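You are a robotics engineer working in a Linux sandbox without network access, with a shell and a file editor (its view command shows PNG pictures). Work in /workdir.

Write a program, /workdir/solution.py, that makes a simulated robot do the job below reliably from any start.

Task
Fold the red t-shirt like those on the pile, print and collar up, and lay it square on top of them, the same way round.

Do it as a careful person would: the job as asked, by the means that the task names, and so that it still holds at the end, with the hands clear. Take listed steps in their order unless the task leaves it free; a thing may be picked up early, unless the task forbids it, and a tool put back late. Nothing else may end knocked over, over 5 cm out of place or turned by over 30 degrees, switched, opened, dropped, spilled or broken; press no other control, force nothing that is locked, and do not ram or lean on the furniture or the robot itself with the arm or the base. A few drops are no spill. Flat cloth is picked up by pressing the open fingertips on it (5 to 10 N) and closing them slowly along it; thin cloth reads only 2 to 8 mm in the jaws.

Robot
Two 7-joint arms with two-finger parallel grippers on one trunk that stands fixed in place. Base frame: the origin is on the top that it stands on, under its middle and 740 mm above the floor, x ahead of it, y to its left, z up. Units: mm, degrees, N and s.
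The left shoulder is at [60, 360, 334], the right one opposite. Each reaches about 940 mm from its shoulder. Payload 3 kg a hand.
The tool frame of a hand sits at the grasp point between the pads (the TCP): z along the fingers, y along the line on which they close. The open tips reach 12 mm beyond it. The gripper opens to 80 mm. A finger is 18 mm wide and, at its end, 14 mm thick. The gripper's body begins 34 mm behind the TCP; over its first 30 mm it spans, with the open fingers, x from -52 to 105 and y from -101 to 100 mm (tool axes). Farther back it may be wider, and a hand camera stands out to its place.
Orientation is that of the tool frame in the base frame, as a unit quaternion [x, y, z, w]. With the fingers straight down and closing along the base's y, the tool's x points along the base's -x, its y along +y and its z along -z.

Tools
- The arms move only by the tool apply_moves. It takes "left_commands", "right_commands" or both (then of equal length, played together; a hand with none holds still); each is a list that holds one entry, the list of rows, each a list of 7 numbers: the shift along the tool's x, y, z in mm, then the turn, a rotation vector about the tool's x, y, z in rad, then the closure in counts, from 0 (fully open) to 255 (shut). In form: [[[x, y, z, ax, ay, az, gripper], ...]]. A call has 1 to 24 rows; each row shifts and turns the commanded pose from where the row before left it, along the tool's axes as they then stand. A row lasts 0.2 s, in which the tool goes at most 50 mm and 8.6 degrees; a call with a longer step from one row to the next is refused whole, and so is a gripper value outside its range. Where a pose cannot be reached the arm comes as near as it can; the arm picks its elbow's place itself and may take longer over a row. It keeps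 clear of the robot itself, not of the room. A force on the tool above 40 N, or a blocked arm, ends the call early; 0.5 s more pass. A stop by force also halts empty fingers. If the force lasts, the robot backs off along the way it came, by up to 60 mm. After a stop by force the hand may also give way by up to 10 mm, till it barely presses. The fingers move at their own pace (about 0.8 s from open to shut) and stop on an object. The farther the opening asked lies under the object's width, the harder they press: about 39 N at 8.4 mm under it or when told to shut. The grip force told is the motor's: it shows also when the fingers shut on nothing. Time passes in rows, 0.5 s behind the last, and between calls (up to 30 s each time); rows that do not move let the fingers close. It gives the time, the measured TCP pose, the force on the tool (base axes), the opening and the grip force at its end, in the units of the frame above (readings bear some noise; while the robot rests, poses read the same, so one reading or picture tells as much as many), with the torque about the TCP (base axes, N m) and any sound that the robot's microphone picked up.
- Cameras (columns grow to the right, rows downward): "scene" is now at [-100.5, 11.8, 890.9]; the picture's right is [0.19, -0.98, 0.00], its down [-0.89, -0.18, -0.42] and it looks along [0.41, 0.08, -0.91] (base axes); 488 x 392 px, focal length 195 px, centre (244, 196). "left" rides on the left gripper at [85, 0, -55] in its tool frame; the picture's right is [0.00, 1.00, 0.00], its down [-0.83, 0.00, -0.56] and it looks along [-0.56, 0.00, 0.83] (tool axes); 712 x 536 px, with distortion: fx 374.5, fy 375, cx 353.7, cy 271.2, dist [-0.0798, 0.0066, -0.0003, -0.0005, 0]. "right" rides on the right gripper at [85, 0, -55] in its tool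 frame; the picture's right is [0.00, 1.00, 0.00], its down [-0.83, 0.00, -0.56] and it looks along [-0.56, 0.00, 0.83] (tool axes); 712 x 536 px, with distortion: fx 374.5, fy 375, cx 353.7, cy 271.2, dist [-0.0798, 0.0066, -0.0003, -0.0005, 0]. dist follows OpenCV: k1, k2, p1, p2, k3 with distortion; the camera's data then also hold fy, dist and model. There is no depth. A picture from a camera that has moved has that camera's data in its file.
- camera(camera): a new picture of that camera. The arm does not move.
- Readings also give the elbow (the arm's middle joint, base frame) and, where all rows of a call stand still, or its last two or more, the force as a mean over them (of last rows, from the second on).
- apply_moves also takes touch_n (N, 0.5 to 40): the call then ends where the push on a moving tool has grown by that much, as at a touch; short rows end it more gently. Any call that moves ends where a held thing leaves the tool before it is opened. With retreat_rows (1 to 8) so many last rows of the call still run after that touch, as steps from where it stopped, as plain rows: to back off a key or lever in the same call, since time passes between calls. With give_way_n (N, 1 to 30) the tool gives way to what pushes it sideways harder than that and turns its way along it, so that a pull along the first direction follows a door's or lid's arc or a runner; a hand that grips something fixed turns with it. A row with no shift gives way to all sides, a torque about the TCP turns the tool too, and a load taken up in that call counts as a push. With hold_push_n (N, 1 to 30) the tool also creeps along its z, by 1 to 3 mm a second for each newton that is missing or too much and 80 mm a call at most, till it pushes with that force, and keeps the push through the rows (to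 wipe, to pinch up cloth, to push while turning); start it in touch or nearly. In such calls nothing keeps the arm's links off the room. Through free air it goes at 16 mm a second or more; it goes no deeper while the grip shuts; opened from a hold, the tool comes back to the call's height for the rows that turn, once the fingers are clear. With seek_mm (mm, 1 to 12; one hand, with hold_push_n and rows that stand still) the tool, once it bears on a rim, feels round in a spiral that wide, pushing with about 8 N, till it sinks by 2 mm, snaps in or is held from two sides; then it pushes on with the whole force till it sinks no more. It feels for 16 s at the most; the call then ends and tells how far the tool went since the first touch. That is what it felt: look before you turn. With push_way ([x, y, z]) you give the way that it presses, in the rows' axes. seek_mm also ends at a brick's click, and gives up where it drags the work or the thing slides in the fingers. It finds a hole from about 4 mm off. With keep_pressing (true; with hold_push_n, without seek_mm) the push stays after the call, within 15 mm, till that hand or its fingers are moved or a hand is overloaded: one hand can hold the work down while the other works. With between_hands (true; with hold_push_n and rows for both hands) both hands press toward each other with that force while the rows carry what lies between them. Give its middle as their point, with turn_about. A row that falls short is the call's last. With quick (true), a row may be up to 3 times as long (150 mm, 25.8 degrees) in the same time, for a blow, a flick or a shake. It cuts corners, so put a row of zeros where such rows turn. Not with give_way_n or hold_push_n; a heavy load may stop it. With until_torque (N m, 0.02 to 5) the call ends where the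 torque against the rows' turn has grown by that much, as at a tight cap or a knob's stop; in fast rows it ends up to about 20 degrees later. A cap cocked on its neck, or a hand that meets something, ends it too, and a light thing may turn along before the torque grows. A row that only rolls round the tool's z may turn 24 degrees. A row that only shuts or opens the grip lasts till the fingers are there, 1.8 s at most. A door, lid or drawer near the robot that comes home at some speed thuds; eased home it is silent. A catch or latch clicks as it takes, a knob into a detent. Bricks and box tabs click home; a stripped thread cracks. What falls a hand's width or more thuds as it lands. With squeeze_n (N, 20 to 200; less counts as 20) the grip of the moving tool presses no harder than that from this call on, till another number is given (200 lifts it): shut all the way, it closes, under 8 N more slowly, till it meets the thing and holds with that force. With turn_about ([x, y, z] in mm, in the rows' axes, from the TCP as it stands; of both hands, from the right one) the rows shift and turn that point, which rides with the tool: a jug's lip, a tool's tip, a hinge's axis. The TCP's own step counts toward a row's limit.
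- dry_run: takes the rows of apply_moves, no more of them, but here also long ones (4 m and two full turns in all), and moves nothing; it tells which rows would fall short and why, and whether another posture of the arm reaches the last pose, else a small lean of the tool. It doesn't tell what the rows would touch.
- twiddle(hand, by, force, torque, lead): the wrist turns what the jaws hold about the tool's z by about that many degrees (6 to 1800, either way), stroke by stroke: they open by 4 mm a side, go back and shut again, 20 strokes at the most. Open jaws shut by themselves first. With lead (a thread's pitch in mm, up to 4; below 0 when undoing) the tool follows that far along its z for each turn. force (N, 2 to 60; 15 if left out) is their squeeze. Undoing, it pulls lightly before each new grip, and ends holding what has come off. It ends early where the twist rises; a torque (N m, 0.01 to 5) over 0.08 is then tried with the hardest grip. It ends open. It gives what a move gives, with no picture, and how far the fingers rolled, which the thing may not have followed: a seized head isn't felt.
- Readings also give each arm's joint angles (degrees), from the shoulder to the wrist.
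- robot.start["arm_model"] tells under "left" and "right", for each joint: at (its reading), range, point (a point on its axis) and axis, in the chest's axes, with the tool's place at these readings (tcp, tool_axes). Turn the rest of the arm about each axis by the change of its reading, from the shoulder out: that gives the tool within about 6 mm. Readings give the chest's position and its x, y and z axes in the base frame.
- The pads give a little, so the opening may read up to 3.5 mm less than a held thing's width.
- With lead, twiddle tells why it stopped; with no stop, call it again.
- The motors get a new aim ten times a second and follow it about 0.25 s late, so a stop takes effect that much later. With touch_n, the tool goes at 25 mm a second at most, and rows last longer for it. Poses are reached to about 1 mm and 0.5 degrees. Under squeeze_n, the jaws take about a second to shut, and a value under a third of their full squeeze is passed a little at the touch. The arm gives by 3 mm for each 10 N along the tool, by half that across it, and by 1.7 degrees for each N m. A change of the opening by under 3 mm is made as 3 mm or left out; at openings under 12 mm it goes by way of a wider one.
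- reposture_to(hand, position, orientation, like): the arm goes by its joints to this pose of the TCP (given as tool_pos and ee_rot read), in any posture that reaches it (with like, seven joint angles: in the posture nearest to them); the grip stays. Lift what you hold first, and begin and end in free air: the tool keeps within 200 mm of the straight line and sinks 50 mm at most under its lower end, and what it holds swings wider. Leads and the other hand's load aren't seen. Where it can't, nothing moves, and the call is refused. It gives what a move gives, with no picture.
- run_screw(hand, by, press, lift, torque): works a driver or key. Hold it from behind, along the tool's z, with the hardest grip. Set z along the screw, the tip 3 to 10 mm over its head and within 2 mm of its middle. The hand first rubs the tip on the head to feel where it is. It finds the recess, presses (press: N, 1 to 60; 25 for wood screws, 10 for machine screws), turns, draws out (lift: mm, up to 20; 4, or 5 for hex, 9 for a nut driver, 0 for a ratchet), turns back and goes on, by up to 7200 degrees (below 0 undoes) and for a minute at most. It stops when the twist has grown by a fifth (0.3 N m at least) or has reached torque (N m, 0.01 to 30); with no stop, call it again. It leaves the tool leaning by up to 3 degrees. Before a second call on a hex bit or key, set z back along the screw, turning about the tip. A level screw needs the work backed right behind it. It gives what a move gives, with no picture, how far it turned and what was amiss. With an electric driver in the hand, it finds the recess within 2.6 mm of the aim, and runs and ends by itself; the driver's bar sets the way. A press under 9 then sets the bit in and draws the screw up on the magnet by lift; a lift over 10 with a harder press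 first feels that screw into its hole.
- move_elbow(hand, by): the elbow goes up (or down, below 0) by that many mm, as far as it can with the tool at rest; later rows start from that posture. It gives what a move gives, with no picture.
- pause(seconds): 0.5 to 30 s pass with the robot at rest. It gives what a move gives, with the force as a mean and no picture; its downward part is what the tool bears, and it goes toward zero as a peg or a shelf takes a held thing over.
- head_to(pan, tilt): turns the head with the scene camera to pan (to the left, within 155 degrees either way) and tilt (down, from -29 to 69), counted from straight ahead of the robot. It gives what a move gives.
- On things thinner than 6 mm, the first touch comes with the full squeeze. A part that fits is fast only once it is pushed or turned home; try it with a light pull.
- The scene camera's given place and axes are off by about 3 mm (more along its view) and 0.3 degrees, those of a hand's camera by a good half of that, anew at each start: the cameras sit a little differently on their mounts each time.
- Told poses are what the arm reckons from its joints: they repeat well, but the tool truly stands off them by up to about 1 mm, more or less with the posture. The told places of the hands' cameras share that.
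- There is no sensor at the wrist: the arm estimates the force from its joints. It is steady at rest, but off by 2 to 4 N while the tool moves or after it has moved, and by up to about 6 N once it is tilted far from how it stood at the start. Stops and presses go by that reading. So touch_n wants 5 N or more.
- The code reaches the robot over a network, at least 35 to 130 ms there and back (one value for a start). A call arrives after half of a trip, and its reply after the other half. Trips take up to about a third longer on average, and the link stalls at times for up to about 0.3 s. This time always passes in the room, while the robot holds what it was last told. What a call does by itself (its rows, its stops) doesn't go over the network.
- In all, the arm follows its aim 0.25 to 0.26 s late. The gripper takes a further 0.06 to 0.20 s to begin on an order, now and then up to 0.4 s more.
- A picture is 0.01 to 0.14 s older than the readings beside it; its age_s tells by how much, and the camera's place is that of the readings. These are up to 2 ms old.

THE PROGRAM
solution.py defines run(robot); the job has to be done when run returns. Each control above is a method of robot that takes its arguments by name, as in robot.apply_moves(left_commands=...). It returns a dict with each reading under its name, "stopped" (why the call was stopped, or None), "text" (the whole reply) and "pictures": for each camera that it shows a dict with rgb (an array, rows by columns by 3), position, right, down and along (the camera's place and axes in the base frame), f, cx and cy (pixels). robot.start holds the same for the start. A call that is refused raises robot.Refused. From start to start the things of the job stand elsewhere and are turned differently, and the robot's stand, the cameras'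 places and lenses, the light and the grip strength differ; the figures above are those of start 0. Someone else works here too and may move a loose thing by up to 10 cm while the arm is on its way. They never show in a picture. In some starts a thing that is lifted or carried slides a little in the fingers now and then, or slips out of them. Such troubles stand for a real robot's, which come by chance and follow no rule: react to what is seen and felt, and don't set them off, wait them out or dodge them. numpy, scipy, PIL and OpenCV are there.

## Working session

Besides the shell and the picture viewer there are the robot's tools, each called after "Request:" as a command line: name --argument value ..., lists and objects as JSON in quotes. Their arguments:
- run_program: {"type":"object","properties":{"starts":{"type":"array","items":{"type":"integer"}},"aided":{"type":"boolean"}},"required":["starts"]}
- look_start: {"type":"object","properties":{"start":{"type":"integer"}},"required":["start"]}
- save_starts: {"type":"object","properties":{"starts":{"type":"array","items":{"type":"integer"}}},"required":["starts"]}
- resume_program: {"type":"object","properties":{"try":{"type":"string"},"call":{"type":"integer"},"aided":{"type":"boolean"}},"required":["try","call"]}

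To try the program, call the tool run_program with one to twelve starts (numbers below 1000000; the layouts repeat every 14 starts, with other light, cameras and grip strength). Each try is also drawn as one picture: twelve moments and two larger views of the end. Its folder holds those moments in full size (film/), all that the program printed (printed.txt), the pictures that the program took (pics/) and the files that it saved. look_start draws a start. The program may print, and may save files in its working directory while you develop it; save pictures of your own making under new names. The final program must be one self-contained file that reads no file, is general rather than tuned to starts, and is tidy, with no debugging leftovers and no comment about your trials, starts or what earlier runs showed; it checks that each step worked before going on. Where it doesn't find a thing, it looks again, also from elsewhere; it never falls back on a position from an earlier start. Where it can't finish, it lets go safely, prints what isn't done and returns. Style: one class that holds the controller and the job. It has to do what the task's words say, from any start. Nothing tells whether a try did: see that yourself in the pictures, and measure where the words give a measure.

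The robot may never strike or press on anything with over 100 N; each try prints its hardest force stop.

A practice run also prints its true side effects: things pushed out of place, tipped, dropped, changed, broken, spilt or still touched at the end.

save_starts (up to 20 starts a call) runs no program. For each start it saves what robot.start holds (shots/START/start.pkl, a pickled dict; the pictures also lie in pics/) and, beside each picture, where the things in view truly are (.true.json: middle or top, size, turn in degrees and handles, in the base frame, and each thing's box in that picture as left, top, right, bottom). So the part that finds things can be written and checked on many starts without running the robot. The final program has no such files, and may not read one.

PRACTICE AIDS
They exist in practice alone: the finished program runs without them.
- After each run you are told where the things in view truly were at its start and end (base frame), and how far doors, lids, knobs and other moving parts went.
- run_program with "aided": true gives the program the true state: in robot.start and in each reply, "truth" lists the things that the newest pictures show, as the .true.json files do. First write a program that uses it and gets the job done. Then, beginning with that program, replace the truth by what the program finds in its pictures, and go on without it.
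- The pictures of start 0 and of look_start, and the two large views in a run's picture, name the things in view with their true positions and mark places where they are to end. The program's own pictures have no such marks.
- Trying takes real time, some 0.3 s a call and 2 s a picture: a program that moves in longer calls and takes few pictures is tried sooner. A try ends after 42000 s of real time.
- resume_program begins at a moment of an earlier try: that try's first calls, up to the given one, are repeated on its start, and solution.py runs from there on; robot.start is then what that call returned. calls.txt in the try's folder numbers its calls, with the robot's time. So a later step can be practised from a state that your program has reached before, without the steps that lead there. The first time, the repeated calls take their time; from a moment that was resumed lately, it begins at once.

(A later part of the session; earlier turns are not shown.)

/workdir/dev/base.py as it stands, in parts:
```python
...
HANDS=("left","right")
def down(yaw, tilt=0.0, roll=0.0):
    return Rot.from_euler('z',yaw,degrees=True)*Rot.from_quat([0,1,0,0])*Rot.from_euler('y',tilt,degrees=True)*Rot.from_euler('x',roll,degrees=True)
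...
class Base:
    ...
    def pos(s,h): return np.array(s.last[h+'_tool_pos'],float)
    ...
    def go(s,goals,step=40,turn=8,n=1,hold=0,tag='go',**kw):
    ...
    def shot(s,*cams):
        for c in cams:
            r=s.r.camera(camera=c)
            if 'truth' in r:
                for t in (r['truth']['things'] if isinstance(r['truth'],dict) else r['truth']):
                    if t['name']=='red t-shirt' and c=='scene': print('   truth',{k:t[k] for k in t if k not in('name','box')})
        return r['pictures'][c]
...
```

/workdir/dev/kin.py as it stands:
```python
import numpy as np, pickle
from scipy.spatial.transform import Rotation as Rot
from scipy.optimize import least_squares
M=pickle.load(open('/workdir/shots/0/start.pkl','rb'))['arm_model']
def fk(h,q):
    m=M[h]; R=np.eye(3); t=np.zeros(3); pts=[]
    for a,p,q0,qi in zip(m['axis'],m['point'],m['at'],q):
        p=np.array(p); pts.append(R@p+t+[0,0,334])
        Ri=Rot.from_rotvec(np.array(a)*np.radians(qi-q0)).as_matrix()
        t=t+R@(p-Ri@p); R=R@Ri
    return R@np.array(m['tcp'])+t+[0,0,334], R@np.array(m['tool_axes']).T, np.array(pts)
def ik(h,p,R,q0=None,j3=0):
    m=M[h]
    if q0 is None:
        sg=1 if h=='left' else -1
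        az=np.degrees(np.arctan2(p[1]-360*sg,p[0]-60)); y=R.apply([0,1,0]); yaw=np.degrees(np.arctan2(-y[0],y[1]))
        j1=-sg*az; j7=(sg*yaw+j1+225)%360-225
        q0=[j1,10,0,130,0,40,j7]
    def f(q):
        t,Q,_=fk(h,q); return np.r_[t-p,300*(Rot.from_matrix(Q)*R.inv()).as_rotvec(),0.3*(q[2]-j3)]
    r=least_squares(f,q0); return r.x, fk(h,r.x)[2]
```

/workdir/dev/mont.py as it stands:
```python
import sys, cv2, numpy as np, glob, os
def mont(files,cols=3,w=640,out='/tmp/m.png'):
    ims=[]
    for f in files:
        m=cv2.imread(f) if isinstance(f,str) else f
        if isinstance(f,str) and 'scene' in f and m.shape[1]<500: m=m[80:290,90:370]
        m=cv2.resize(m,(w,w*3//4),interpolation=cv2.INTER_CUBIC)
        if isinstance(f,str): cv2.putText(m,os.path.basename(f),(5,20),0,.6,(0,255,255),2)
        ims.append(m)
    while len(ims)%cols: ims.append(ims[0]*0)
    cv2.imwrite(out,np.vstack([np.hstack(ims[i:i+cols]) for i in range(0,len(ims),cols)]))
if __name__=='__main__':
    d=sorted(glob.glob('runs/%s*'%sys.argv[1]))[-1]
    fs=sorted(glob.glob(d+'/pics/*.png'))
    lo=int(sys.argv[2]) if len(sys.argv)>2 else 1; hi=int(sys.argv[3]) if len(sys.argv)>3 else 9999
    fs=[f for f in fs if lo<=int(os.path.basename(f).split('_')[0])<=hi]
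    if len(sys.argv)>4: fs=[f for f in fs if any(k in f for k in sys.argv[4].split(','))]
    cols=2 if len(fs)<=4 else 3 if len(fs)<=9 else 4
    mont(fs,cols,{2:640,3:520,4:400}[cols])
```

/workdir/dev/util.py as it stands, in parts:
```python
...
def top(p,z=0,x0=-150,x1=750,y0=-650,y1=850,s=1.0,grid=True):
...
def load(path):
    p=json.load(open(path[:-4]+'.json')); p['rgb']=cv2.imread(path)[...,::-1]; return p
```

Request:
run_program --starts '[0]' --aided true

```text
start 0: the program ran to its end; ended at 36 s after 23 calls; force stops 0; side effects: kids tee is still touched; picture: runs/004_start0/film.png
truly, at the start (base frame, mm): red t-shirt middle [326.0, 57.0, 2.0], its own corners (two of the hem, then the upper outer ends) [[576.0, -80.0, 2.0], [536.0, 250.0, 2.0], [182.0, 294.0, 3.0], [242.0, -207.0, 3.0]], the middle of its top edge [125.0, 33.0, 2.0], 100% lying open; folded red t-shirt middle [288.0, 529.0, 52.0], turned 76.0 degrees; folded red t-shirt middle [288.0, 542.0, 31.0], turned 77.0 degrees; folded red t-shirt middle [281.0, 536.0, 10.0], turned 74.0 degrees
truly, at the end (base frame, mm): red t-shirt middle [316.0, 106.0, 81.0], its own corners (two of the hem, then the upper outer ends) [[553.0, 94.0, 123.0], [534.0, 216.0, 2.0], [180.0, 255.0, 3.0], [203.0, 51.0, 32.0]], the middle of its top edge [120.0, 65.0, 105.0], 42% lying open
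right hand): the force on the tool changed by as much as was asked; the commanded pose now lies on the row's line, as far along as the tool got
[25.7 121s] press l: [164.8, -55.9, 14.9] F[0.0, 0.1, 2.1] gap 3.8 gf 12.9 j[58, 25, 12, 146, -30, 10, -74] ex 155 | r: [543.1, -9.3, 14.9] F[-0.7, 0.6, 6.7] gap 40.0 gf 0.0 j[20, 40, 15, 114, -20, 28, -137] ex 303 | 
[31.3 169s] close l: [164.8, -55.9, 14.9] F[0.1, 0.2, 2.3] gap 3.8 gf 12.5 j[58, 25, 12, 146, -30, 10, -74] ex 155 | r: [543.3, -8.9, 14.8] F[0.5, -0.2, 7.0] gap 3.5 gf 39.2 j[20, 40, 15, 114, -20, 28, -137] ex 303 | 
time: 31.3
left_tool_pos: [164.8, -55.9, 14.9]
left_ee_rot: [0.998, 0.063, 0.002, 0.002]
left_ft_force: [0.1, 0.2, 2.3]
left_mean force: [-0.04, 0.07, 2.33]
left_ft_torque: [-0.03, 0.06, 0.05]
left_finger_gap: 3.8
left_grip_force: 12.5
left_joint angles: [58.2, 25.0, 11.6, 146.4, -29.9, 10.1, -74.5]
left_elbow: [154.9, 176.1, 586.0]
right_tool_pos: [543.3, -8.9, 14.8]
right_ee_rot: [0.998, 0.058, 0.001, -0.003]
right_ft_force: [0.5, -0.2, 7.0]
right_mean force: [-0.07, 0.8, 6.92]
right_ft_torque: [-0.22, -0.02, -0.02]
right_finger_gap: 3.5
right_grip_force: 39.2
right_joint angles: [19.7, 40.5, 15.2, 113.8, -20.5, 28.0, -137.1]
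right_elbow: [303.0, -250.1, 523.0]
right joints allow a turn about the tool's z of: [300.0, -90.0]
chest position: [-0.0, -0.1, 334.2]
chest axes: [[1.0, 0.0, 0.0002], [0.0, 1.0, 0.0], [-0.0002, 0.0, 1.0]]
head pan, tilt: [11.2, 65.0]
[33.0 181s] go l: [164.9, -55.6, 74.0] F[0.5, -0.2, 0.6] gap 3.8 gf 12.8 j[48, 14, 24, 150, -19, 18, -83] ex 135 | r: [542.3, -10.0, 70.9] F[0.2, 1.6, -1.4] gap 3.5 gf 38.6 j[17, 33, 19, 116, -18, 33, -139] ex 281 | 
   truth {'centre': [324.0, 41.0, 15.0], 'corners': [[567.0, -25.0, 4.0], [534.0, 216.0, 2.0], [179.0, 255.0, 3.0], [236.0, -163.0, 2.0]], 'top_z': 76.0, 'own_corners': [[567.0, -25.0, 4.0], [534.0, 216.0, 2.0], [179.0, 255.0, 3.0], [236.0, -163.0, 2.0]], 'lies_open': 0.83, 'neck': [126.0, -4.0, 18.0]}
[36.1 206s] go l: [151.2, 55.7, 190.1] F[0.4, 0.1, -0.4] gap 3.8 gf 12.4 j[52, -29, 26, 169, 20, 39, -113] ex -23 | r: [528.4, 102.3, 190.9] F[1.5, 1.3, -2.8] gap 3.5 gf 39.6 j[23, 30, 24, 101, -15, 52, -133] ex 251 | 
   truth {'centre': [316.0, 106.0, 81.0], 'corners': [[534.0, 216.0, 2.0], [189.0, 263.0, 3.0], [108.0, 56.0, 160.0], [553.0, 93.0, 135.0]], 'top_z': 193.0, 'own_corners': [[553.0, 94.0, 123.0], [534.0, 216.0, 2.0], [180.0, 255.0, 3.0], [204.0, 47.0, 33.0]], 'lies_open': 0.43, 'neck': [120.0, 65.0, 106.0]}
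```

```bash
cd /workdir; head -12 runs/004_start0/printed.txt | cut -c1-260; python3 dev/mont.py 004
```

```text
[5.0 2s] go l: [479.7, 299.8, 199.8] F[0.7, 1.0, 0.0] gap 80.0 gf 0.0 j[14, -9, -6, 150, -2, 38, -141] ex 95 | r: [560.2, -149.8, 199.3] F[1.1, 3.6, -0.1] gap 80.0 gf 0.0 j[4, 10, 19, 128, -5, 43, -144] ex 189 | 
[7.7 4s] go l: [251.3, 18.8, 150.8] F[0.4, 0.5, -0.8] gap 80.0 gf 0.0 j[40, -6, 21, 158, 5, 28, -116] ex 71 | r: [560.1, -100.8, 200.2] F[0.8, 0.6, -1.7] gap 80.0 gf 0.0 j[5, 14, 22, 123, -7, 45, -154] ex 204 | 
[9.1 5s] go l: [165.6, -54.6, 80.0] F[-0.1, -0.9, -0.2] gap 39.7 gf 0.0 j[49, 13, 23, 150, -17, 19, -85] ex 129 | r: [542.1, -8.3, 80.0] F[1.5, 0.8, -0.7] gap 40.0 gf 0.1 j[16, 32, 20, 116, -18, 34, -139] ex 278 | 
   truth {'centre': [326.0, 57.0, 2.0], 'corners': [[576.0, -80.0, 2.0], [536.0, 250.0, 2.0], [182.0, 294.0, 3.0], [242.0, -207.0, 3.0]], 'top_z': 9.0, 'own_corners': [[576.0, -80.0, 2.0], [536.0, 250.0, 2.0], [182.0, 294.0, 3.0], [242.0, -207.0, 3.0]], 'lies_
[10.3 6s] go l: [165.1, -55.1, 25.6] F[-0.1, 0.0, 1.8] gap 39.7 gf 0.0 j[57, 23, 13, 147, -28, 12, -76] ex 152 | r: [542.7, -9.5, 25.3] F[1.4, 0.5, -1.5] gap 40.0 gf 0.0 j[19, 39, 16, 114, -20, 29, -138] ex 299 | 
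[12.4 14s] touch l: [164.8, -55.7, 14.8] F[1.2, -0.9, 2.7] gap 39.7 gf 0.1 j[58, 25, 12, 146, -30, 10, -74] ex 154 | r: [542.5, -9.7, 25.2] F[1.2, 0.3, -1.1] gap 40.0 gf 0.0 j[19, 39, 16, 114, -20, 29, -138] ex 298 | stopped in row 8 (left hand): the force on 
[13.8 22s] press l: [164.8, -55.8, 14.3] F[0.3, 0.9, 7.8] gap 39.7 gf 0.4 j[58, 25, 11, 146, -30, 10, -74] ex 154 | r: [542.5, -9.7, 25.3] F[1.2, 0.2, -1.1] gap 40.0 gf 0.0 j[19, 39, 16, 114, -20, 29, -138] ex 298 | 
[22.2 91s] close l: [164.8, -55.9, 14.4] F[1.1, 2.0, 7.1] gap 4.1 gf 13.0 j[58, 25, 12, 146, -30, 10, -74] ex 155 | r: [542.5, -9.7, 25.3] F[1.1, 0.2, -1.2] gap 40.0 gf 0.1 j[19, 39, 16, 114, -20, 29, -138] ex 298 | 
[24.4 110s] touch l: [164.8, -55.9, 14.8] F[0.1, 0.1, 2.5] gap 3.8 gf 12.8 j[58, 25, 12, 146, -30, 10, -74] ex 155 | r: [543.2, -9.5, 15.4] F[0.1, 0.8, 0.6] gap 40.0 gf 0.1 j[20, 40, 15, 114, -20, 28, -137] ex 303 | stopped in row 7 (right hand): the force on 
[25.7 121s] press l: [164.8, -55.9, 14.9] F[0.0, 0.1, 2.1] gap 3.8 gf 12.9 j[58, 25, 12, 146, -30, 10, -74] ex 155 | r: [543.1, -9.3, 14.9] F[-0.7, 0.6, 6.7] gap 40.0 gf 0.0 j[20, 40, 15, 114, -20, 28, -137] ex 303 | 
[31.3 169s] close l: [164.8, -55.9, 14.9] F[0.1, 0.2, 2.3] gap 3.8 gf 12.5 j[58, 25, 12, 146, -30, 10, -74] ex 155 | r: [543.3, -8.9, 14.8] F[0.5, -0.2, 7.0] gap 3.5 gf 39.2 j[20, 40, 15, 114, -20, 28, -137] ex 303 | 
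time: 31.3
```

View /tmp/m.png

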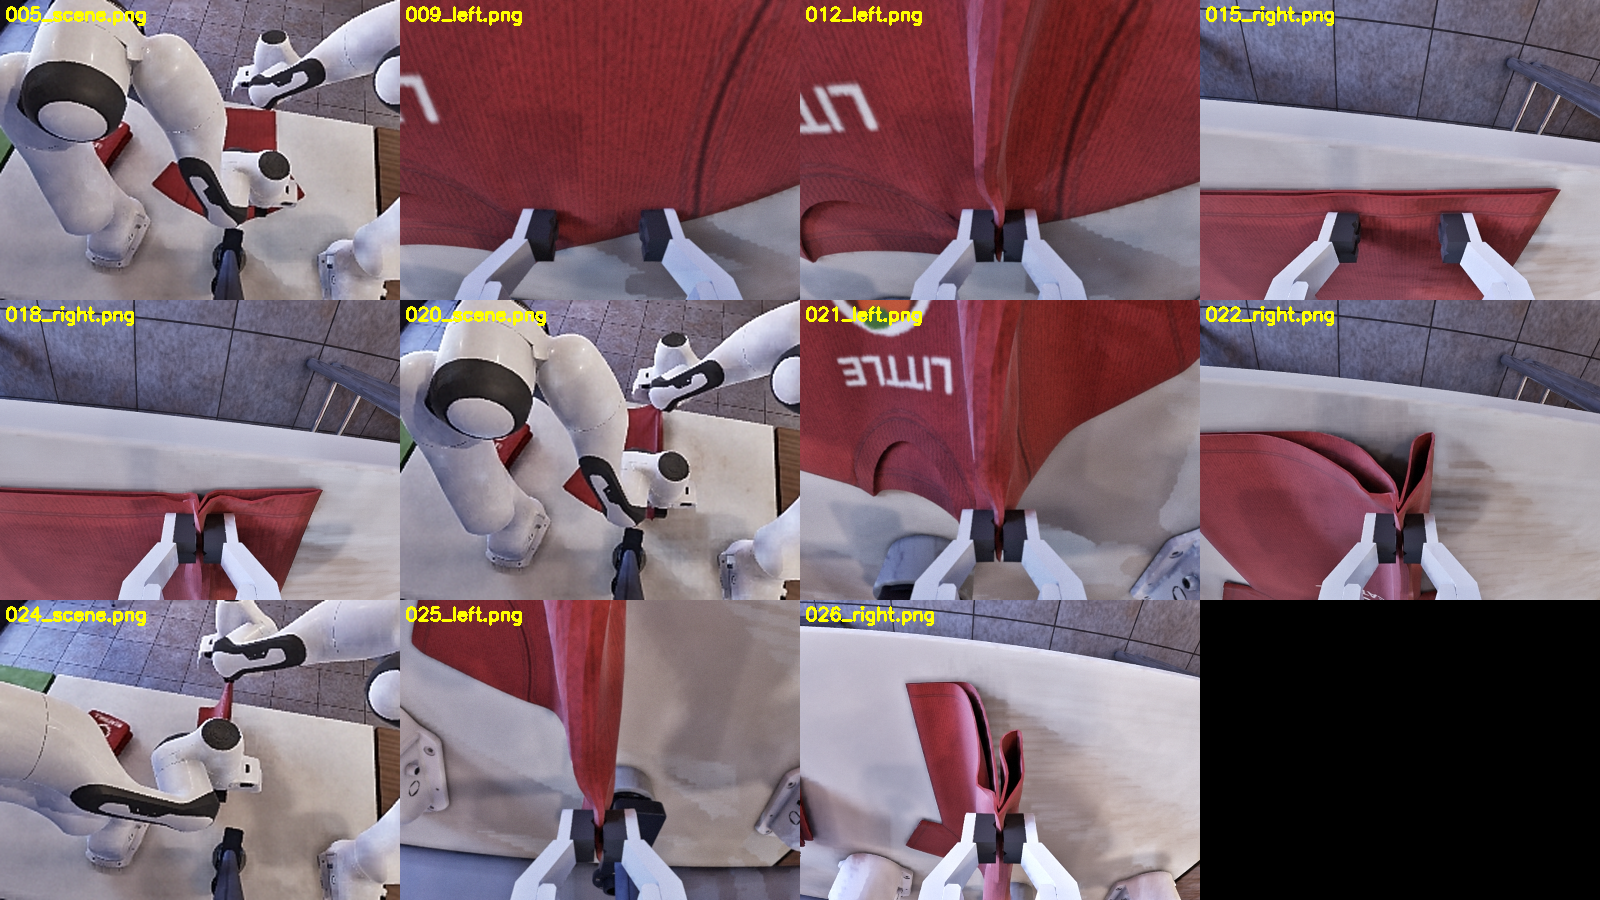

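```bash
cd /workdir; cat runs/004_start0/calls.txt | tail -6; cat >> dev/base.py <<'E'
def frame_of(hem,yaw):
    hem=np.array(hem,float); u=np.array([np.cos(np.radians(yaw)),np.sin(np.radians(yaw))]); v=np.array([-u[1],u[0]])
    return lambda a,c,z: np.array([*(hem-u*a+v*c),z])
E
cat > dev/e1.py <<'E'
def run(robot):
    b=Base(robot)
    yaw=6.9; P=frame_of((556,85),yaw)
    def both(c,z,roll=0,g=None,**k): b.go({'left':(P(405,c,z),down(yaw-180,0,roll),g),'right':(P(25,c,z),down(yaw+180,0,roll),g)},**k)
    both(-30,165,step=20)
    b.shot('right')
    both(-110,85,-10,step=20)
    b.shot('right')
    both(-178,26,-20,step=20)
    b.shot('right','left')
    b.go({h:(None,None,30) for h in HANDS})
    b.shot('right','left')
    both(-200,100,0,step=30)
    b.shot('right','left')
    b.go({'left':([400,200,250],down(-180),80),'right':([500,-100,300],down(180),80)},step=48)
    b.shot('scene','right')
E
cat dev/base.py dev/e1.py > solution.py; python3 -c "
import sys; sys.path.insert(0,'dev')
from base import *
print(down(180,0,-20).apply([0,0,1]))"
```

```text
18 33.1 s camera
19 33.2 s camera
20 36.1 s apply_moves
21 36.2 s camera
22 36.2 s camera
23 36.3 s camera
[-4.18853874e-17 -3.42020143e-01 -9.39692621e-01]
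```

```bash
cd /workdir; sed -i 's/85,-10,/85,10,/; s/26,-20,/26,20,/' dev/e1.py; cat dev/base.py dev/e1.py > solution.py
```

```text
(no output)
```

Request:
resume_program --try "runs/004_start0" --call 20 --aided true

```text
start 0: the program ran to its end; ended at 46 s after 16 calls; force stops 0; side effects: none; picture: runs/005_start0/film.png
truly, at the start (base frame, mm): red t-shirt middle [326.0, 57.0, 2.0], its own corners (two of the hem, then the upper outer ends) [[576.0, -80.0, 2.0], [536.0, 250.0, 2.0], [182.0, 294.0, 3.0], [242.0, -207.0, 3.0]], the middle of its top edge [125.0, 33.0, 2.0], 100% lying open; folded red t-shirt middle [288.0, 529.0, 52.0], turned 76.0 degrees; folded red t-shirt middle [288.0, 542.0, 31.0], turned 77.0 degrees; folded red t-shirt middle [281.0, 536.0, 10.0], turned 74.0 degrees
truly, at the end (base frame, mm): red t-shirt middle [331.0, -11.0, 5.0], its own corners (two of the hem, then the upper outer ends) [[568.0, -43.0, 2.0], [544.0, 150.0, 2.0], [188.0, 194.0, 3.0], [229.0, -11.0, 1.0]], the middle of its top edge [137.0, -68.0, 2.0], 79% lying open; folded red t-shirt middle [288.0, 529.0, 52.0], turned 76.0 degrees; folded red t-shirt middle [288.0, 542.0, 31.0], turned 77.0 degrees; folded red t-shirt middle [281.0, 536.0, 10.0], turned 74.0 degrees
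[37.3 9s] go l: [157.4, 6.5, 164.8] F[0.7, 0.0, -0.2] gap 3.8 gf 12.6 j[47, -14, 30, 162, 14, 32, -108] ex 24 | r: [534.6, 51.4, 164.5] F[0.9, 2.0, -1.6] gap 3.5 gf 39.0 j[19, 28, 24, 109, -15, 46, -136] ex 251 | 
[39.1 25s] go l: [168.2, -72.8, 85.3] F[0.6, 0.2, 1.2] gap 3.8 gf 13.3 j[45, 17, 29, 140, -18, 36, -83] ex 146 | r: [545.1, -26.9, 84.3] F[0.3, 1.9, -2.2] gap 3.5 gf 39.4 j[7, 31, 26, 122, -8, 26, -152] ex 281 | 
[40.8 40s] go l: [174.9, -140.3, 25.5] F[1.0, 1.2, 1.1] gap 3.8 gf 12.5 j[53, 38, 25, 117, -22, 51, -80] ex 185 | r: [552.3, -94.9, 26.5] F[2.2, 0.4, -1.3] gap 3.2 gf 39.7 j[-11, 40, 33, 127, -4, 15, -168] ex 320 | 
[42.1 51s] go l: [175.0, -140.4, 25.7] F[0.3, 0.4, 1.6] gap 29.9 gf 0.1 j[53, 38, 25, 117, -22, 51, -80] ex 185 | r: [552.3, -94.9, 26.3] F[1.9, 0.8, -1.1] gap 30.2 gf 0.0 j[-11, 40, 33, 127, -4, 16, -168] ex 320 | 
[43.5 59s] go l: [177.9, -161.9, 101.0] F[-0.2, -1.4, 0.3] gap 29.9 gf 0.1 j[46, 24, 30, 129, -21, 32, -81] ex 164 | r: [555.4, -117.0, 100.7] F[-0.1, 1.1, -1.2] gap 30.2 gf 0.0 j[7, 24, 18, 127, -14, 31, -151] ex 253 | 
[46.2 62s] go l: [399.0, 199.4, 249.0] F[-0.4, -0.8, 0.3] gap 80.0 gf 0.0 j[18, -24, 7, 157, 4, 47, -158] ex 6 | r: [499.3, -99.4, 299.2] F[1.6, 1.6, -2.7] gap 80.0 gf 0.0 j[6, -4, 25, 128, 2, 56, -152] ex 106 | 
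   truth {'centre': [331.0, -11.0, 5.0], 'corners': [[572.0, -102.0, 19.0], [544.0, 150.0, 2.0], [188.0, 194.0, 3.0], [158.0, -152.0, 17.0]], 'top_z': 21.0, 'own_corners': [[568.0, -43.0, 2.0], [544.0, 150.0, 2.0], [188.0, 194.0, 3.0], [229.0, -11.0, 1.0]], 'lies_open': 0.79, 'neck': [137.0, -68.0, 2.0]}
```

```bash
cd /workdir; ls runs/005_start0/pics | grep png; python3 dev/mont.py 005 27
```

```text
028_right.png
030_right.png
032_right.png
033_left.png
035_right.png
036_left.png
039_right.png
040_left.png
042_scene.png
043_right.png
```

View /tmp/m.png

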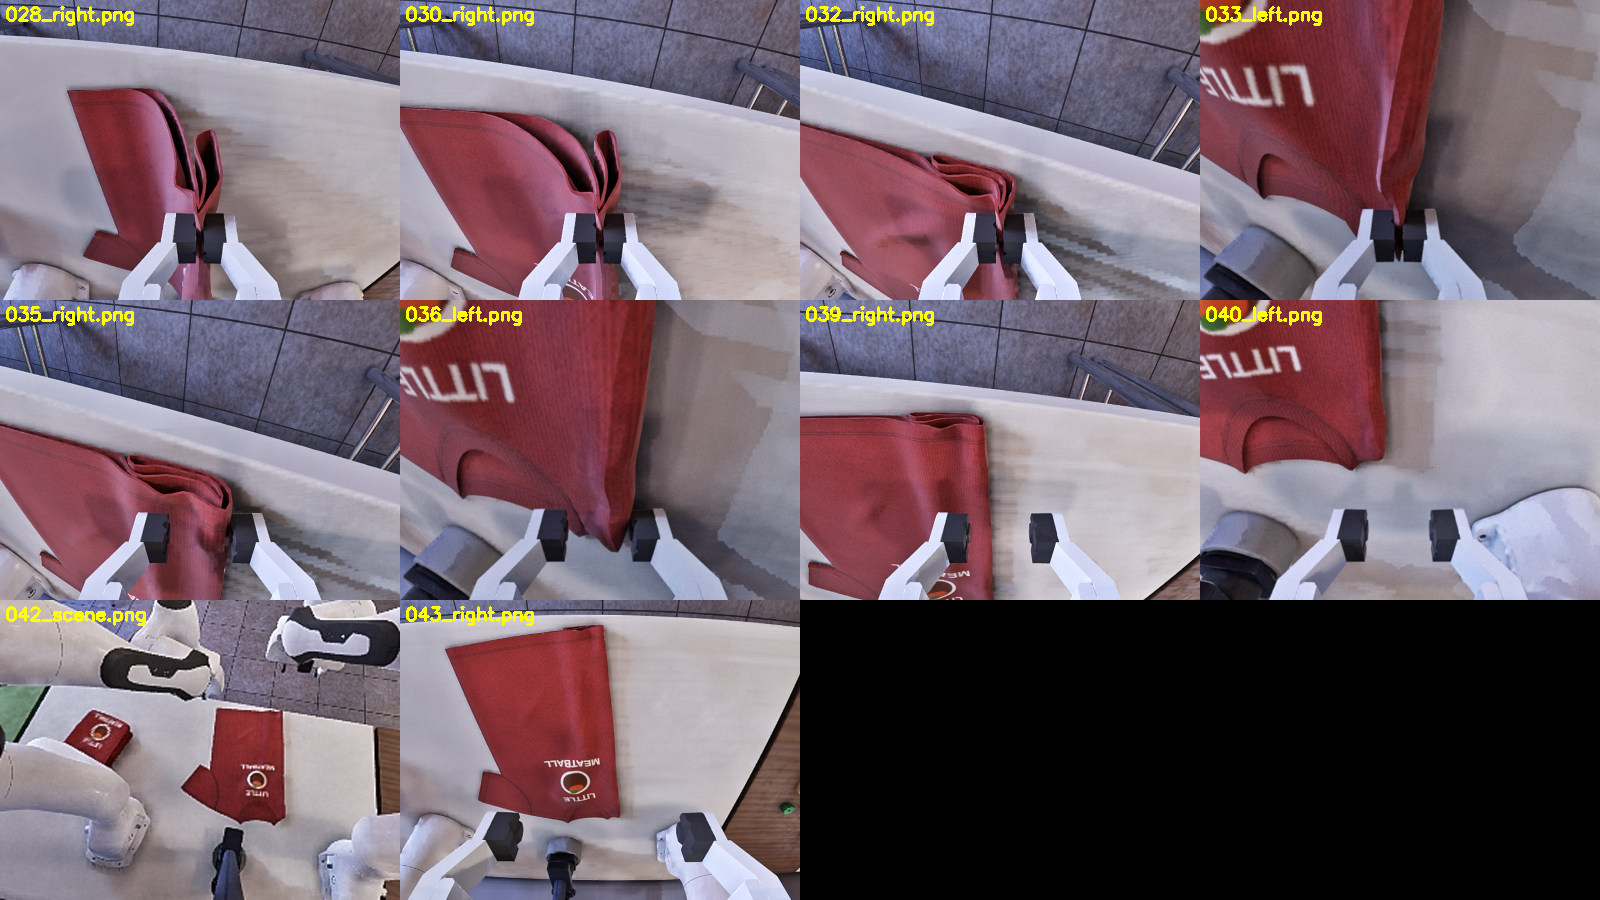

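```bash
cd /workdir; tail -3 runs/005_start0/calls.txt; cat > dev/e1.py <<'E'
def run(robot):
    b=Base(robot)
    yaw=6.9; P=frame_of((564,-15),yaw)
    def both(c,z,roll=0,g=None,**k): b.go({'left':(P(405,c,z),down(yaw-180,0,roll),g),'right':(P(25,c,z),down(yaw+180,0,roll),g)},**k)
    b.go({'left':([230,20,120],down(yaw-180),40),'right':([550,30,120],down(yaw+180),40)},step=48)
    both(94,50)
    both(94,19,step=16)
    both(94,19,n=4,hold_push_n=7,tag='press')
    b.go({h:(b.pos(h)+P(0,-18,0)-P(0,0,0),None,0) for h in HANDS},n=5,hold=2,hold_push_n=7,tag='close')
    b.shot('right','left')
    both(20,90,step=20)
    b.shot('right')
    both(-65,178,step=20)
    b.shot('right','scene')
    both(10,100,step=20)
    b.shot('right')
    both(84,26,-8,step=20)
    b.shot('right')
    b.go({h:(None,None,30) for h in HANDS})
    both(90,70,0,step=30)
    b.shot('right','left')
    b.go({'left':([300,50,150],down(-180),80),'right':([550,-50,200],down(180),80)},step=48)
    b.go({'left':([450,200,250],down(-180),80),'right':([500,-100,300],down(180),80)},step=48)
    b.shot('scene','right')
E
cat dev/base.py dev/e1.py > solution.py
```

```text
34 46.2 s apply_moves
35 46.2 s camera
36 46.3 s camera
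```

Request:
resume_program --try "runs/005_start0" --call 36 --aided true

```text
start 0: the program ran to its end; ended at 67 s after 24 calls; force stops 0; side effects: none; picture: runs/006_start0/film.png
truly, at the start (base frame, mm): red t-shirt middle [326.0, 57.0, 2.0], its own corners (two of the hem, then the upper outer ends) [[576.0, -80.0, 2.0], [536.0, 250.0, 2.0], [182.0, 294.0, 3.0], [242.0, -207.0, 3.0]], the middle of its top edge [125.0, 33.0, 2.0], 100% lying open; folded red t-shirt middle [288.0, 529.0, 52.0], turned 76.0 degrees; folded red t-shirt middle [288.0, 542.0, 31.0], turned 77.0 degrees; folded red t-shirt middle [281.0, 536.0, 10.0], turned 74.0 degrees
truly, at the end (base frame, mm): red t-shirt middle [335.0, -37.0, 7.0], its own corners (two of the hem, then the upper outer ends) [[567.0, -31.0, 2.0], [553.0, 31.0, 1.0], [219.0, -100.0, 5.0], [227.0, -6.0, 1.0]], the middle of its top edge [140.0, -63.0, 2.0], 54% lying open; folded red t-shirt middle [288.0, 529.0, 52.0], turned 76.0 degrees; folded red t-shirt middle [288.0, 542.0, 31.0], turned 77.0 degrees; folded red t-shirt middle [281.0, 536.0, 10.0], turned 74.0 degrees
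] gap 3.8 gf 15.7 j[58, 21, 7, 156, -43, 4, -65] ex 152 | r: [529.8, 58.7, 14.6] F[-0.5, 3.2, 7.7] gap 3.5 gf 10.5 j[23, 45, 19, 106, -25, 33, -130] ex 307 | 
[55.2 49s] go l: [159.2, -43.7, 88.1] F[1.9, 1.0, 0.3] gap 3.8 gf 15.8 j[38, 11, 34, 152, -18, 20, -84] ex 131 | r: [536.0, 0.5, 85.3] F[0.6, 2.0, -2.0] gap 3.2 gf 10.1 j[14, 32, 23, 116, -22, 36, -135] ex 279 | 
[57.4 63s] go l: [169.1, -128.3, 178.4] F[-0.6, -0.1, 0.3] gap 3.8 gf 15.9 j[37, 8, 40, 137, -8, 38, -90] ex 111 | r: [546.5, -81.9, 177.5] F[-1.1, 3.0, -1.5] gap 3.5 gf 9.7 j[2, 16, 28, 124, -12, 42, -149] ex 217 | 
   truth {'centre': [342.0, -102.0, 74.0], 'corners': [[576.0, -110.0, 7.0], [569.0, -40.0, 2.0], [210.0, -25.0, 1.0], [135.0, -150.0, 33.0]], 'top_z': 178.0, 'own_corners': [[569.0, -40.0, 2.0], [567.0, -68.0, 109.0], [218.0, -104.0, 22.0], [229.0, -12.0, 1.0]], 'lies_open': 0.27, 'neck': [148.0, -140.0, 86.0]}
[59.3 77s] go l: [160.3, -54.2, 99.8] F[1.5, 0.0, 0.0] gap 3.8 gf 16.2 j[37, 10, 36, 151, -16, 22, -85] ex 126 | r: [538.3, -7.4, 100.7] F[0.0, -0.3, 0.3] gap 3.2 gf 9.7 j[12, 30, 25, 117, -20, 37, -137] ex 273 | 
[61.1 92s] go l: [151.8, 20.4, 25.7] F[-0.3, -1.1, 0.2] gap 3.8 gf 16.2 j[85, 21, -23, 160, -56, -13, -53] ex 107 | r: [529.1, 64.7, 26.2] F[-1.2, 1.6, -0.7] gap 3.2 gf 9.8 j[26, 45, 18, 101, -29, 44, -125] ex 299 | 
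[62.4 100s] go l: [151.6, 20.2, 25.7] F[-0.2, -1.6, 0.6] gap 29.9 gf 0.2 j[85, 21, -22, 160, -56, -13, -53] ex 107 | r: [528.8, 64.7, 26.1] F[-0.7, 1.7, -0.8] gap 30.2 gf 0.1 j[26, 45, 18, 101, -29, 44, -125] ex 299 | 
[63.5 102s] go l: [151.4, 26.0, 69.5] F[1.7, -0.8, -0.4] gap 29.9 gf 0.0 j[32, 7, 36, 164, -22, 11, -82] ex 123 | r: [528.8, 71.3, 70.8] F[0.6, 1.5, -1.1] gap 30.2 gf 0.1 j[21, 39, 22, 106, -23, 38, -130] ex 291 | 
[65.2 105s] go l: [300.2, 48.9, 150.5] F[0.1, -0.3, 0.0] gap 79.8 gf 0.0 j[16, -7, 38, 157, 9, 29, -135] ex 71 | r: [548.8, -50.1, 199.4] F[1.4, 2.4, -2.2] gap 80.0 gf 0.1 j[5, 17, 28, 120, -11, 46, -140] ex 216 | 
[66.9 106s] go l: [449.6, 200.1, 250.3] F[0.8, 0.5, 0.0] gap 79.8 gf 0.0 j[6, -16, 16, 149, 6, 46, -162] ex 47 | r: [500.0, -100.0, 299.6] F[1.9, 2.3, -1.9] gap 80.0 gf 0.0 j[1, -5, 29, 129, 3, 56, -152] ex 105 | 
   truth {'centre': [335.0, -37.0, 7.0], 'corners': [[575.0, -97.0, 11.0], [546.0, 77.0, 24.0], [138.0, 26.0, 16.0], [160.0, -151.0, 9.0]], 'top_z': 26.0, 'own_corners': [[567.0, -31.0, 2.0], [553.0, 31.0, 1.0], [219.0, -100.0, 5.0], [227.0, -6.0, 1.0]], 'lies_open': 0.54, 'neck': [140.0, -63.0, 2.0]}
```

```bash
cd /workdir; head -5 runs/006_start0/printed.txt | cut -c1-250; python3 dev/mont.py 006 44
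```

```text
[48.1 1s] go l: [229.5, 20.7, 121.1] F[1.2, 0.5, 0.6] gap 39.7 gf 0.1 j[31, -3, 33, 160, 3, 22, -112] ex 84 | r: [550.6, 29.2, 120.6] F[1.4, 0.2, -1.0] gap 40.0 gf 0.0 j[17, 32, 23, 110, -18, 42, -136] ex 273 | 
[49.2 2s] go l: [150.8, 29.5, 49.6] F[-0.9, 0.0, 1.0] gap 39.7 gf 0.2 j[46, 12, 20, 163, -33, 7, -75] ex 136 | r: [528.1, 75.8, 49.4] F[1.6, 1.4, -0.8] gap 40.0 gf 0.1 j[24, 42, 20, 105, -23, 37, -129] ex 295 | 
[50.2 3s] go l: [151.0, 29.9, 19.1] F[0.5, 0.5, 1.5] gap 39.7 gf 0.1 j[57, 19, 6, 160, -44, 3, -66] ex 149 | r: [528.2, 75.5, 19.4] F[0.5, 1.8, -1.7] gap 40.0 gf 0.1 j[24, 46, 20, 104, -24, 35, -130] ex 306 | 
[51.5 12s] press l: [150.0, 29.1, 14.6] F[1.3, 0.6, 3.8] gap 39.7 gf 0.0 j[61, 20, 3, 159, -46, 2, -63] ex 145 | r: [528.7, 75.6, 14.6] F[0.3, 3.2, 7.1] gap 40.0 gf 0.1 j[25, 46, 19, 103, -25, 34, -128] ex 306 | 
[53.5 30s] close l: [152.5, 11.3, 14.2] F[-0.4, -0.4, 4.7] gap 3.8 gf 15.7 j[58, 21, 7, 156, -43, 4, -65] ex 152 | r: [529.8, 58.7, 14.6] F[-0.5, 3.2, 7.7] gap 3.5 gf 10.5 j[23, 45, 19, 106, -25, 33, -130] ex 307 | 
```

View /tmp/m.png

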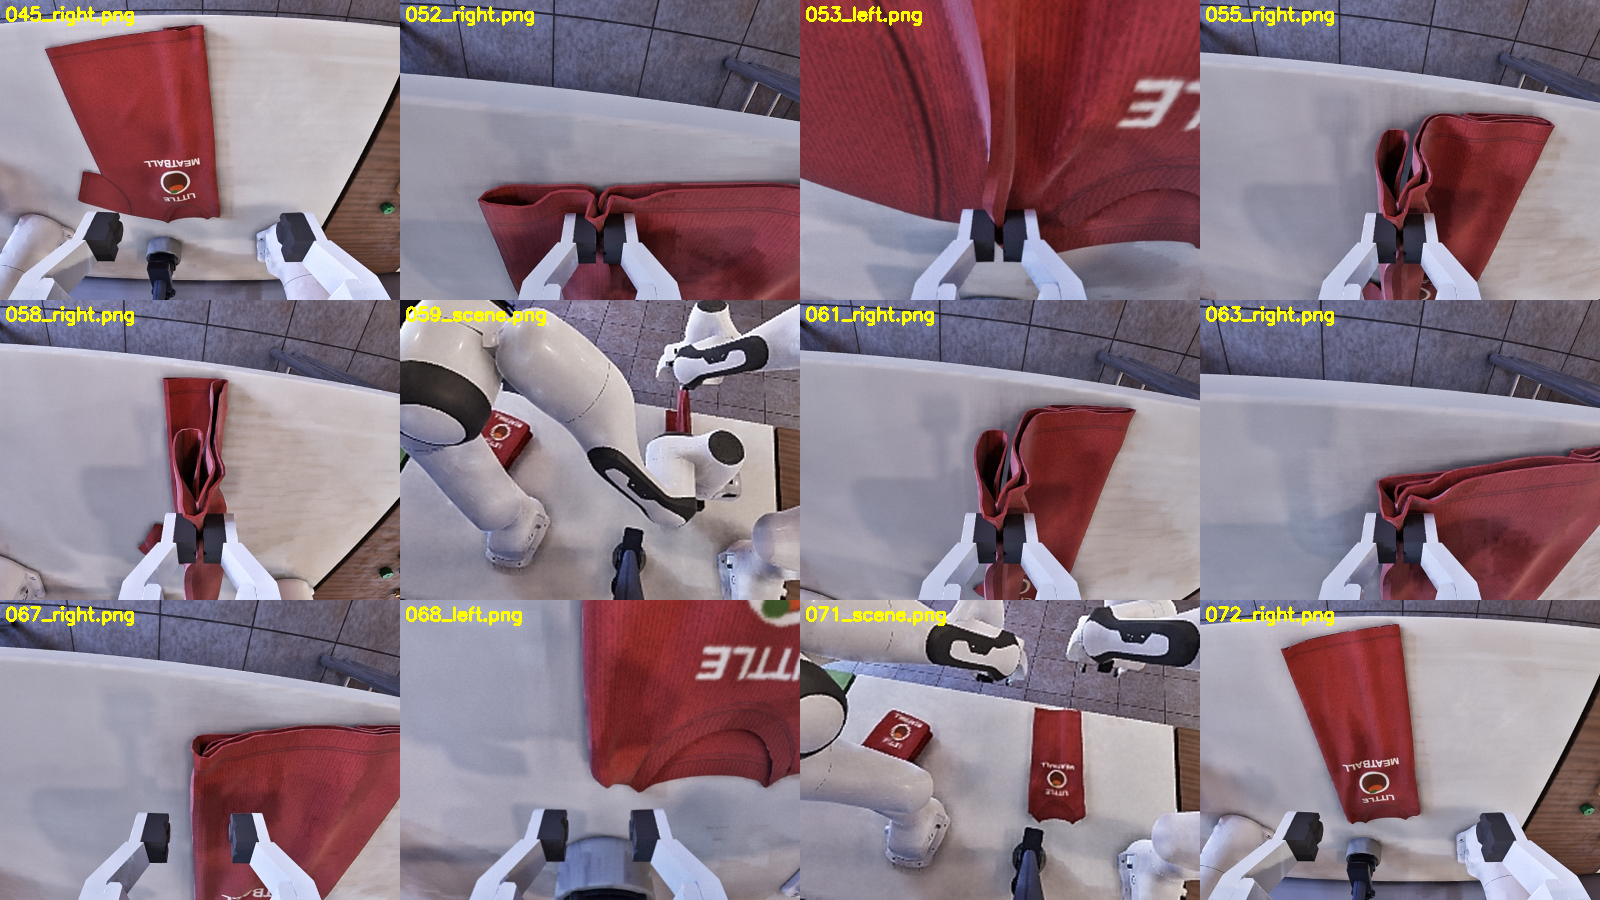

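```bash
cd /workdir; python3 -c "
import sys; sys.path.insert(0,'dev')
from util import *
d='runs/006_start0/pics/'
a=cv2.resize(cv2.imread(d+'063_right.png')[230:430,280:580],None,fx=2,fy=2); b=cv2.resize(cv2.imread(d+'067_right.png')[180:380,300:600],None,fx=2,fy=2)
t=top(load(d+'072_right.png'),z=8,x0=80,x1=640,y0=-220,y1=150,s=.7)
t2=top(load(d+'071_scene.png'),z=8,x0=80,x1=640,y0=-220,y1=150,s=.7)
cv2.imwrite('/tmp/m.png',np.hstack([np.vstack([a,b]),t[:800],t2[:800]]))
"; tail -2 runs/006_start0/calls.txt
```

```text
59 67.0 s camera
60 67.1 s camera
```

View /tmp/m.png

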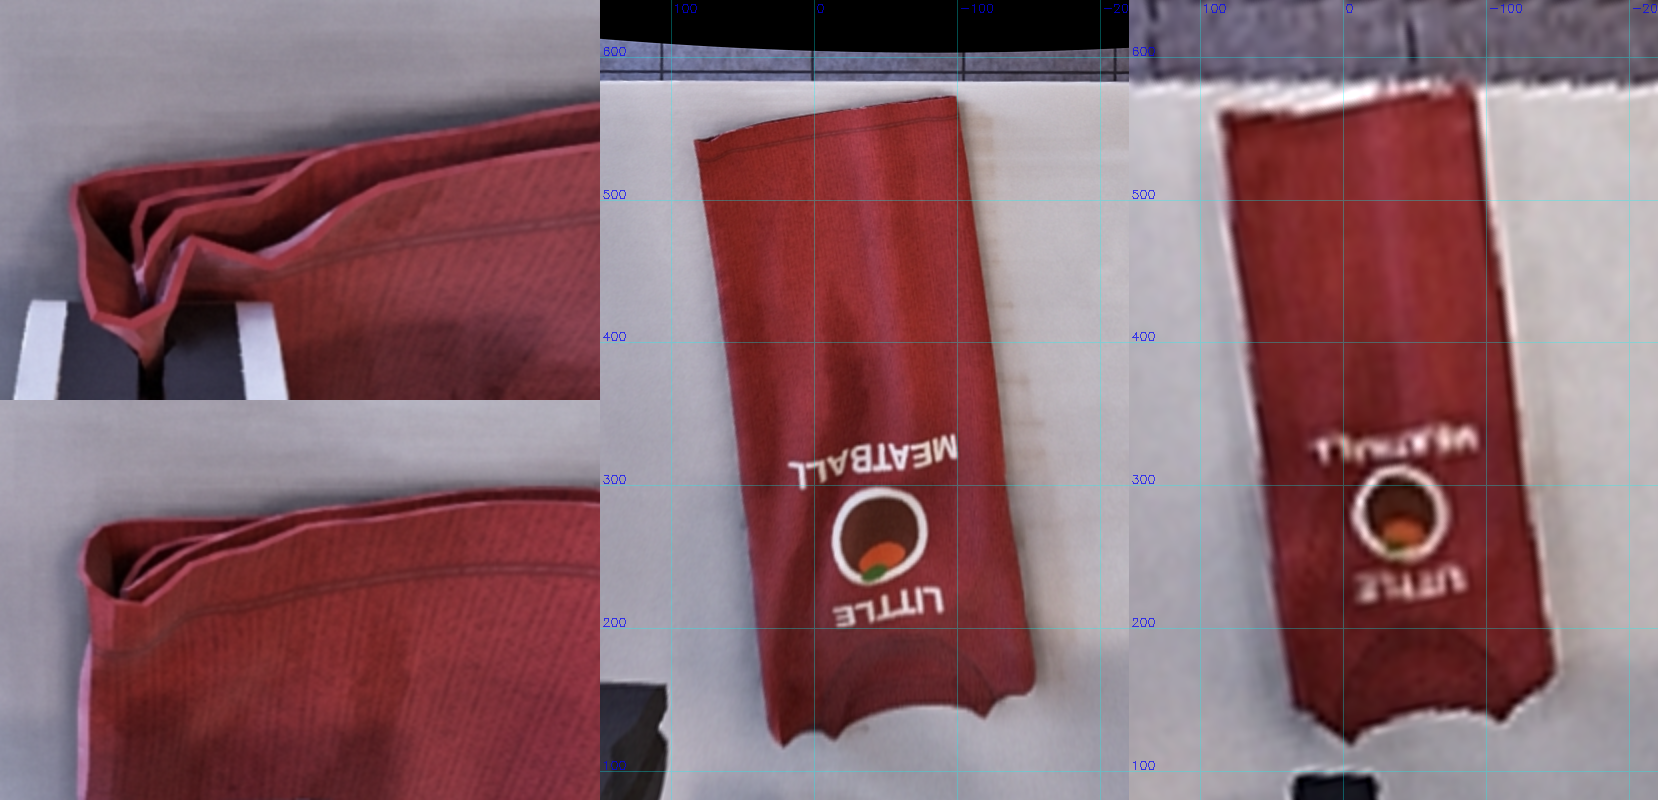

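```bash
cd /workdir; cat > dev/e1.py <<'E'
def run(robot):
    b=Base(robot)
    yaw=7.2; P=frame_of((562,-10),yaw)
    def L(a,z,roll=0,g=None,**k): b.go({'left':(P(a,0,z),down(yaw-90,0,roll),g)},**k)
    b.go({'left':([420,100,200],down(yaw-90),50),'right':([480,-300,100],down(110,-15),80)},step=48)
    L(215,60,g=50)
    L(215,22,step=16)
    L(215,22,n=4,hold_push_n=7,tag='press')
    b.go({'left':(None,None,0)},n=5,hold=2,hold_push_n=7,tag='close')
    b.shot('right','left')
    L(215,100,step=20)
    b.shot('right','left')
    L(215,260,step=20)
    b.shot('right','left','scene')
    L(215,260,40,step=20)
    b.shot('right','left','scene')
E
cat dev/base.py dev/e1.py > solution.py; python3 -c "
import sys; sys.path.insert(0,'dev')
from kin import *; from base import down
np.set_printoptions(precision=2,suppress=True,linewidth=200)
print(down(-90,0,40).apply([0,0,1]))
for h,p,R in [('right',[480,-300,100],down(110,-15)),('left',[350,-40,260],down(-83,0,40)),('left',[350,-40,15],down(-83,0,0))]:
    q,P=ik(h,np.array(p),R); print(p,q,P[3],P[4])
"
```

```text
[-0.64 -0.   -0.77]
[480, -300, 100] [   6.16    8.75    0.    147.7    29.59   30.6  -130.35] [ 188.83 -346.08  633.82] [ 416.52 -321.55  314.69]
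[350, -40, 260] [ 42.86  10.55  -0.   116.63  29.72  82.37 -52.08] [161.88 265.46 629.58] [422.65  23.43 463.18]
[350, -40, 15] [ 54.05  28.95  -0.   135.75  -0.    15.3  -28.94] [192.19 177.71 570.61] [298.33  31.27 221.96]
```

Request:
resume_program --try "runs/006_start0" --call 60 --aided true

```text
start 0: the program ran to its end; ended at 84 s after 18 calls; force stops 0; side effects: kids tee is still touched; picture: runs/007_start0/film.png
truly, at the start (base frame, mm): red t-shirt middle [326.0, 57.0, 2.0], its own corners (two of the hem, then the upper outer ends) [[576.0, -80.0, 2.0], [536.0, 250.0, 2.0], [182.0, 294.0, 3.0], [242.0, -207.0, 3.0]], the middle of its top edge [125.0, 33.0, 2.0], 100% lying open; folded red t-shirt middle [288.0, 529.0, 52.0], turned 76.0 degrees; folded red t-shirt middle [288.0, 542.0, 31.0], turned 77.0 degrees; folded red t-shirt middle [281.0, 536.0, 10.0], turned 74.0 degrees
truly, at the end (base frame, mm): red t-shirt middle [338.0, -40.0, 126.0], its own corners (two of the hem, then the upper outer ends) [[377.0, -122.0, 16.0], [397.0, 28.0, 15.0], [337.0, -19.0, 13.0], [339.0, -98.0, 19.0]], the middle of its top edge [332.0, -54.0, 59.0], 16% lying open
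[70.3 2s] go l: [420.3, 100.1, 199.3] F[0.9, 0.0, 1.7] gap 49.9 gf 0.1 j[1, -6, 35, 147, 6, 39, -51] ex 91 | r: [479.0, -300.6, 100.6] F[1.1, 1.9, -1.3] gap 80.0 gf 0.0 j[-11, 9, 16, 148, 25, 30, -127] ex 189 | 
[72.2 3s] go l: [347.2, -36.3, 59.5] F[-0.8, 0.3, 1.4] gap 49.9 gf 0.2 j[22, 25, 28, 137, -30, 24, -7] ex 231 | r: [479.1, -300.5, 100.9] F[0.8, 2.0, -1.4] gap 80.0 gf 0.1 j[-11, 9, 16, 148, 25, 30, -127] ex 188 | 
[73.3 6s] go l: [349.1, -36.8, 22.0] F[1.7, -0.8, 0.9] gap 49.9 gf 0.0 j[26, 31, 23, 135, -35, 20, -3] ex 250 | r: [479.1, -300.4, 101.0] F[0.9, 2.0, -1.3] gap 80.0 gf 0.0 j[-11, 9, 16, 148, 25, 30, -127] ex 188 | 
[74.7 15s] press l: [349.2, -37.6, 16.1] F[-0.3, 0.9, 5.6] gap 49.9 gf 0.3 j[26, 32, 22, 134, -36, 19, -3] ex 254 | r: [479.1, -300.5, 100.9] F[0.8, 2.0, -1.3] gap 80.0 gf 0.0 j[-11, 9, 16, 148, 25, 30, -127] ex 188 | 
[77.5 40s] close l: [348.7, -38.0, 14.7] F[-0.2, 0.3, 6.7] gap 3.2 gf 39.0 j[27, 32, 22, 134, -36, 19, -2] ex 253 | r: [479.1, -300.4, 101.0] F[0.8, 2.0, -1.3] gap 80.0 gf 0.1 j[-11, 9, 16, 148, 25, 30, -127] ex 188 | 
[79.2 55s] go l: [348.6, -36.0, 96.8] F[0.3, 0.0, -0.3] gap 3.2 gf 38.7 j[17, 19, 34, 138, -24, 27, -12] ex 207 | r: [479.1, -300.4, 100.9] F[0.9, 2.0, -1.4] gap 80.0 gf 0.1 j[-11, 9, 16, 148, 25, 30, -127] ex 188 | 
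[81.7 72s] go l: [349.3, -37.8, 260.1] F[0.0, 0.1, -1.3] gap 3.2 gf 38.8 j[11, -5, 43, 134, 5, 50, -33] ex 79 | r: [479.1, -300.4, 100.9] F[0.8, 2.0, -1.5] gap 80.0 gf 0.1 j[-11, 9, 16, 148, 25, 30, -127] ex 188 | 
   truth {'centre': [350.0, -38.0, 125.0], 'corners': [[415.0, 40.0, 25.0], [282.0, 51.0, 63.0], [277.0, -95.0, 49.0], [416.0, -117.0, 40.0]], 'top_z': 260.0, 'own_corners': [[385.0, -118.0, 14.0], [406.0, 42.0, 18.0], [354.0, -16.0, 14.0], [353.0, -85.0, 16.0]], 'lies_open': 0.16, 'neck': [352.0, -45.0, 56.0]}
[83.5 86s] go l: [349.3, -37.0, 260.7] F[-1.0, -0.5, 0.3] gap 3.2 gf 38.7 j[7, 12, 38, 118, 24, 79, -48] ex 183 | r: [479.1, -300.4, 100.9] F[0.8, 1.7, -1.8] gap 80.0 gf 0.0 j[-11, 9, 16, 148, 25, 30, -127] ex 188 | 
   truth {'centre': [338.0, -41.0, 126.0], 'corners': [[405.0, 24.0, 22.0], [280.0, 57.0, 65.0], [280.0, -118.0, 47.0], [400.0, -119.0, 33.0]], 'top_z': 259.0, 'own_corners': [[377.0, -121.0, 15.0], [397.0, 28.0, 15.0], [337.0, -19.0, 13.0], [339.0, -98.0, 19.0]], 'lies_open': 0.16, 'neck': [332.0, -54.0, 59.0]}
```

```bash
cd /workdir; python3 dev/mont.py 007 76
```

```text
(no output)
```

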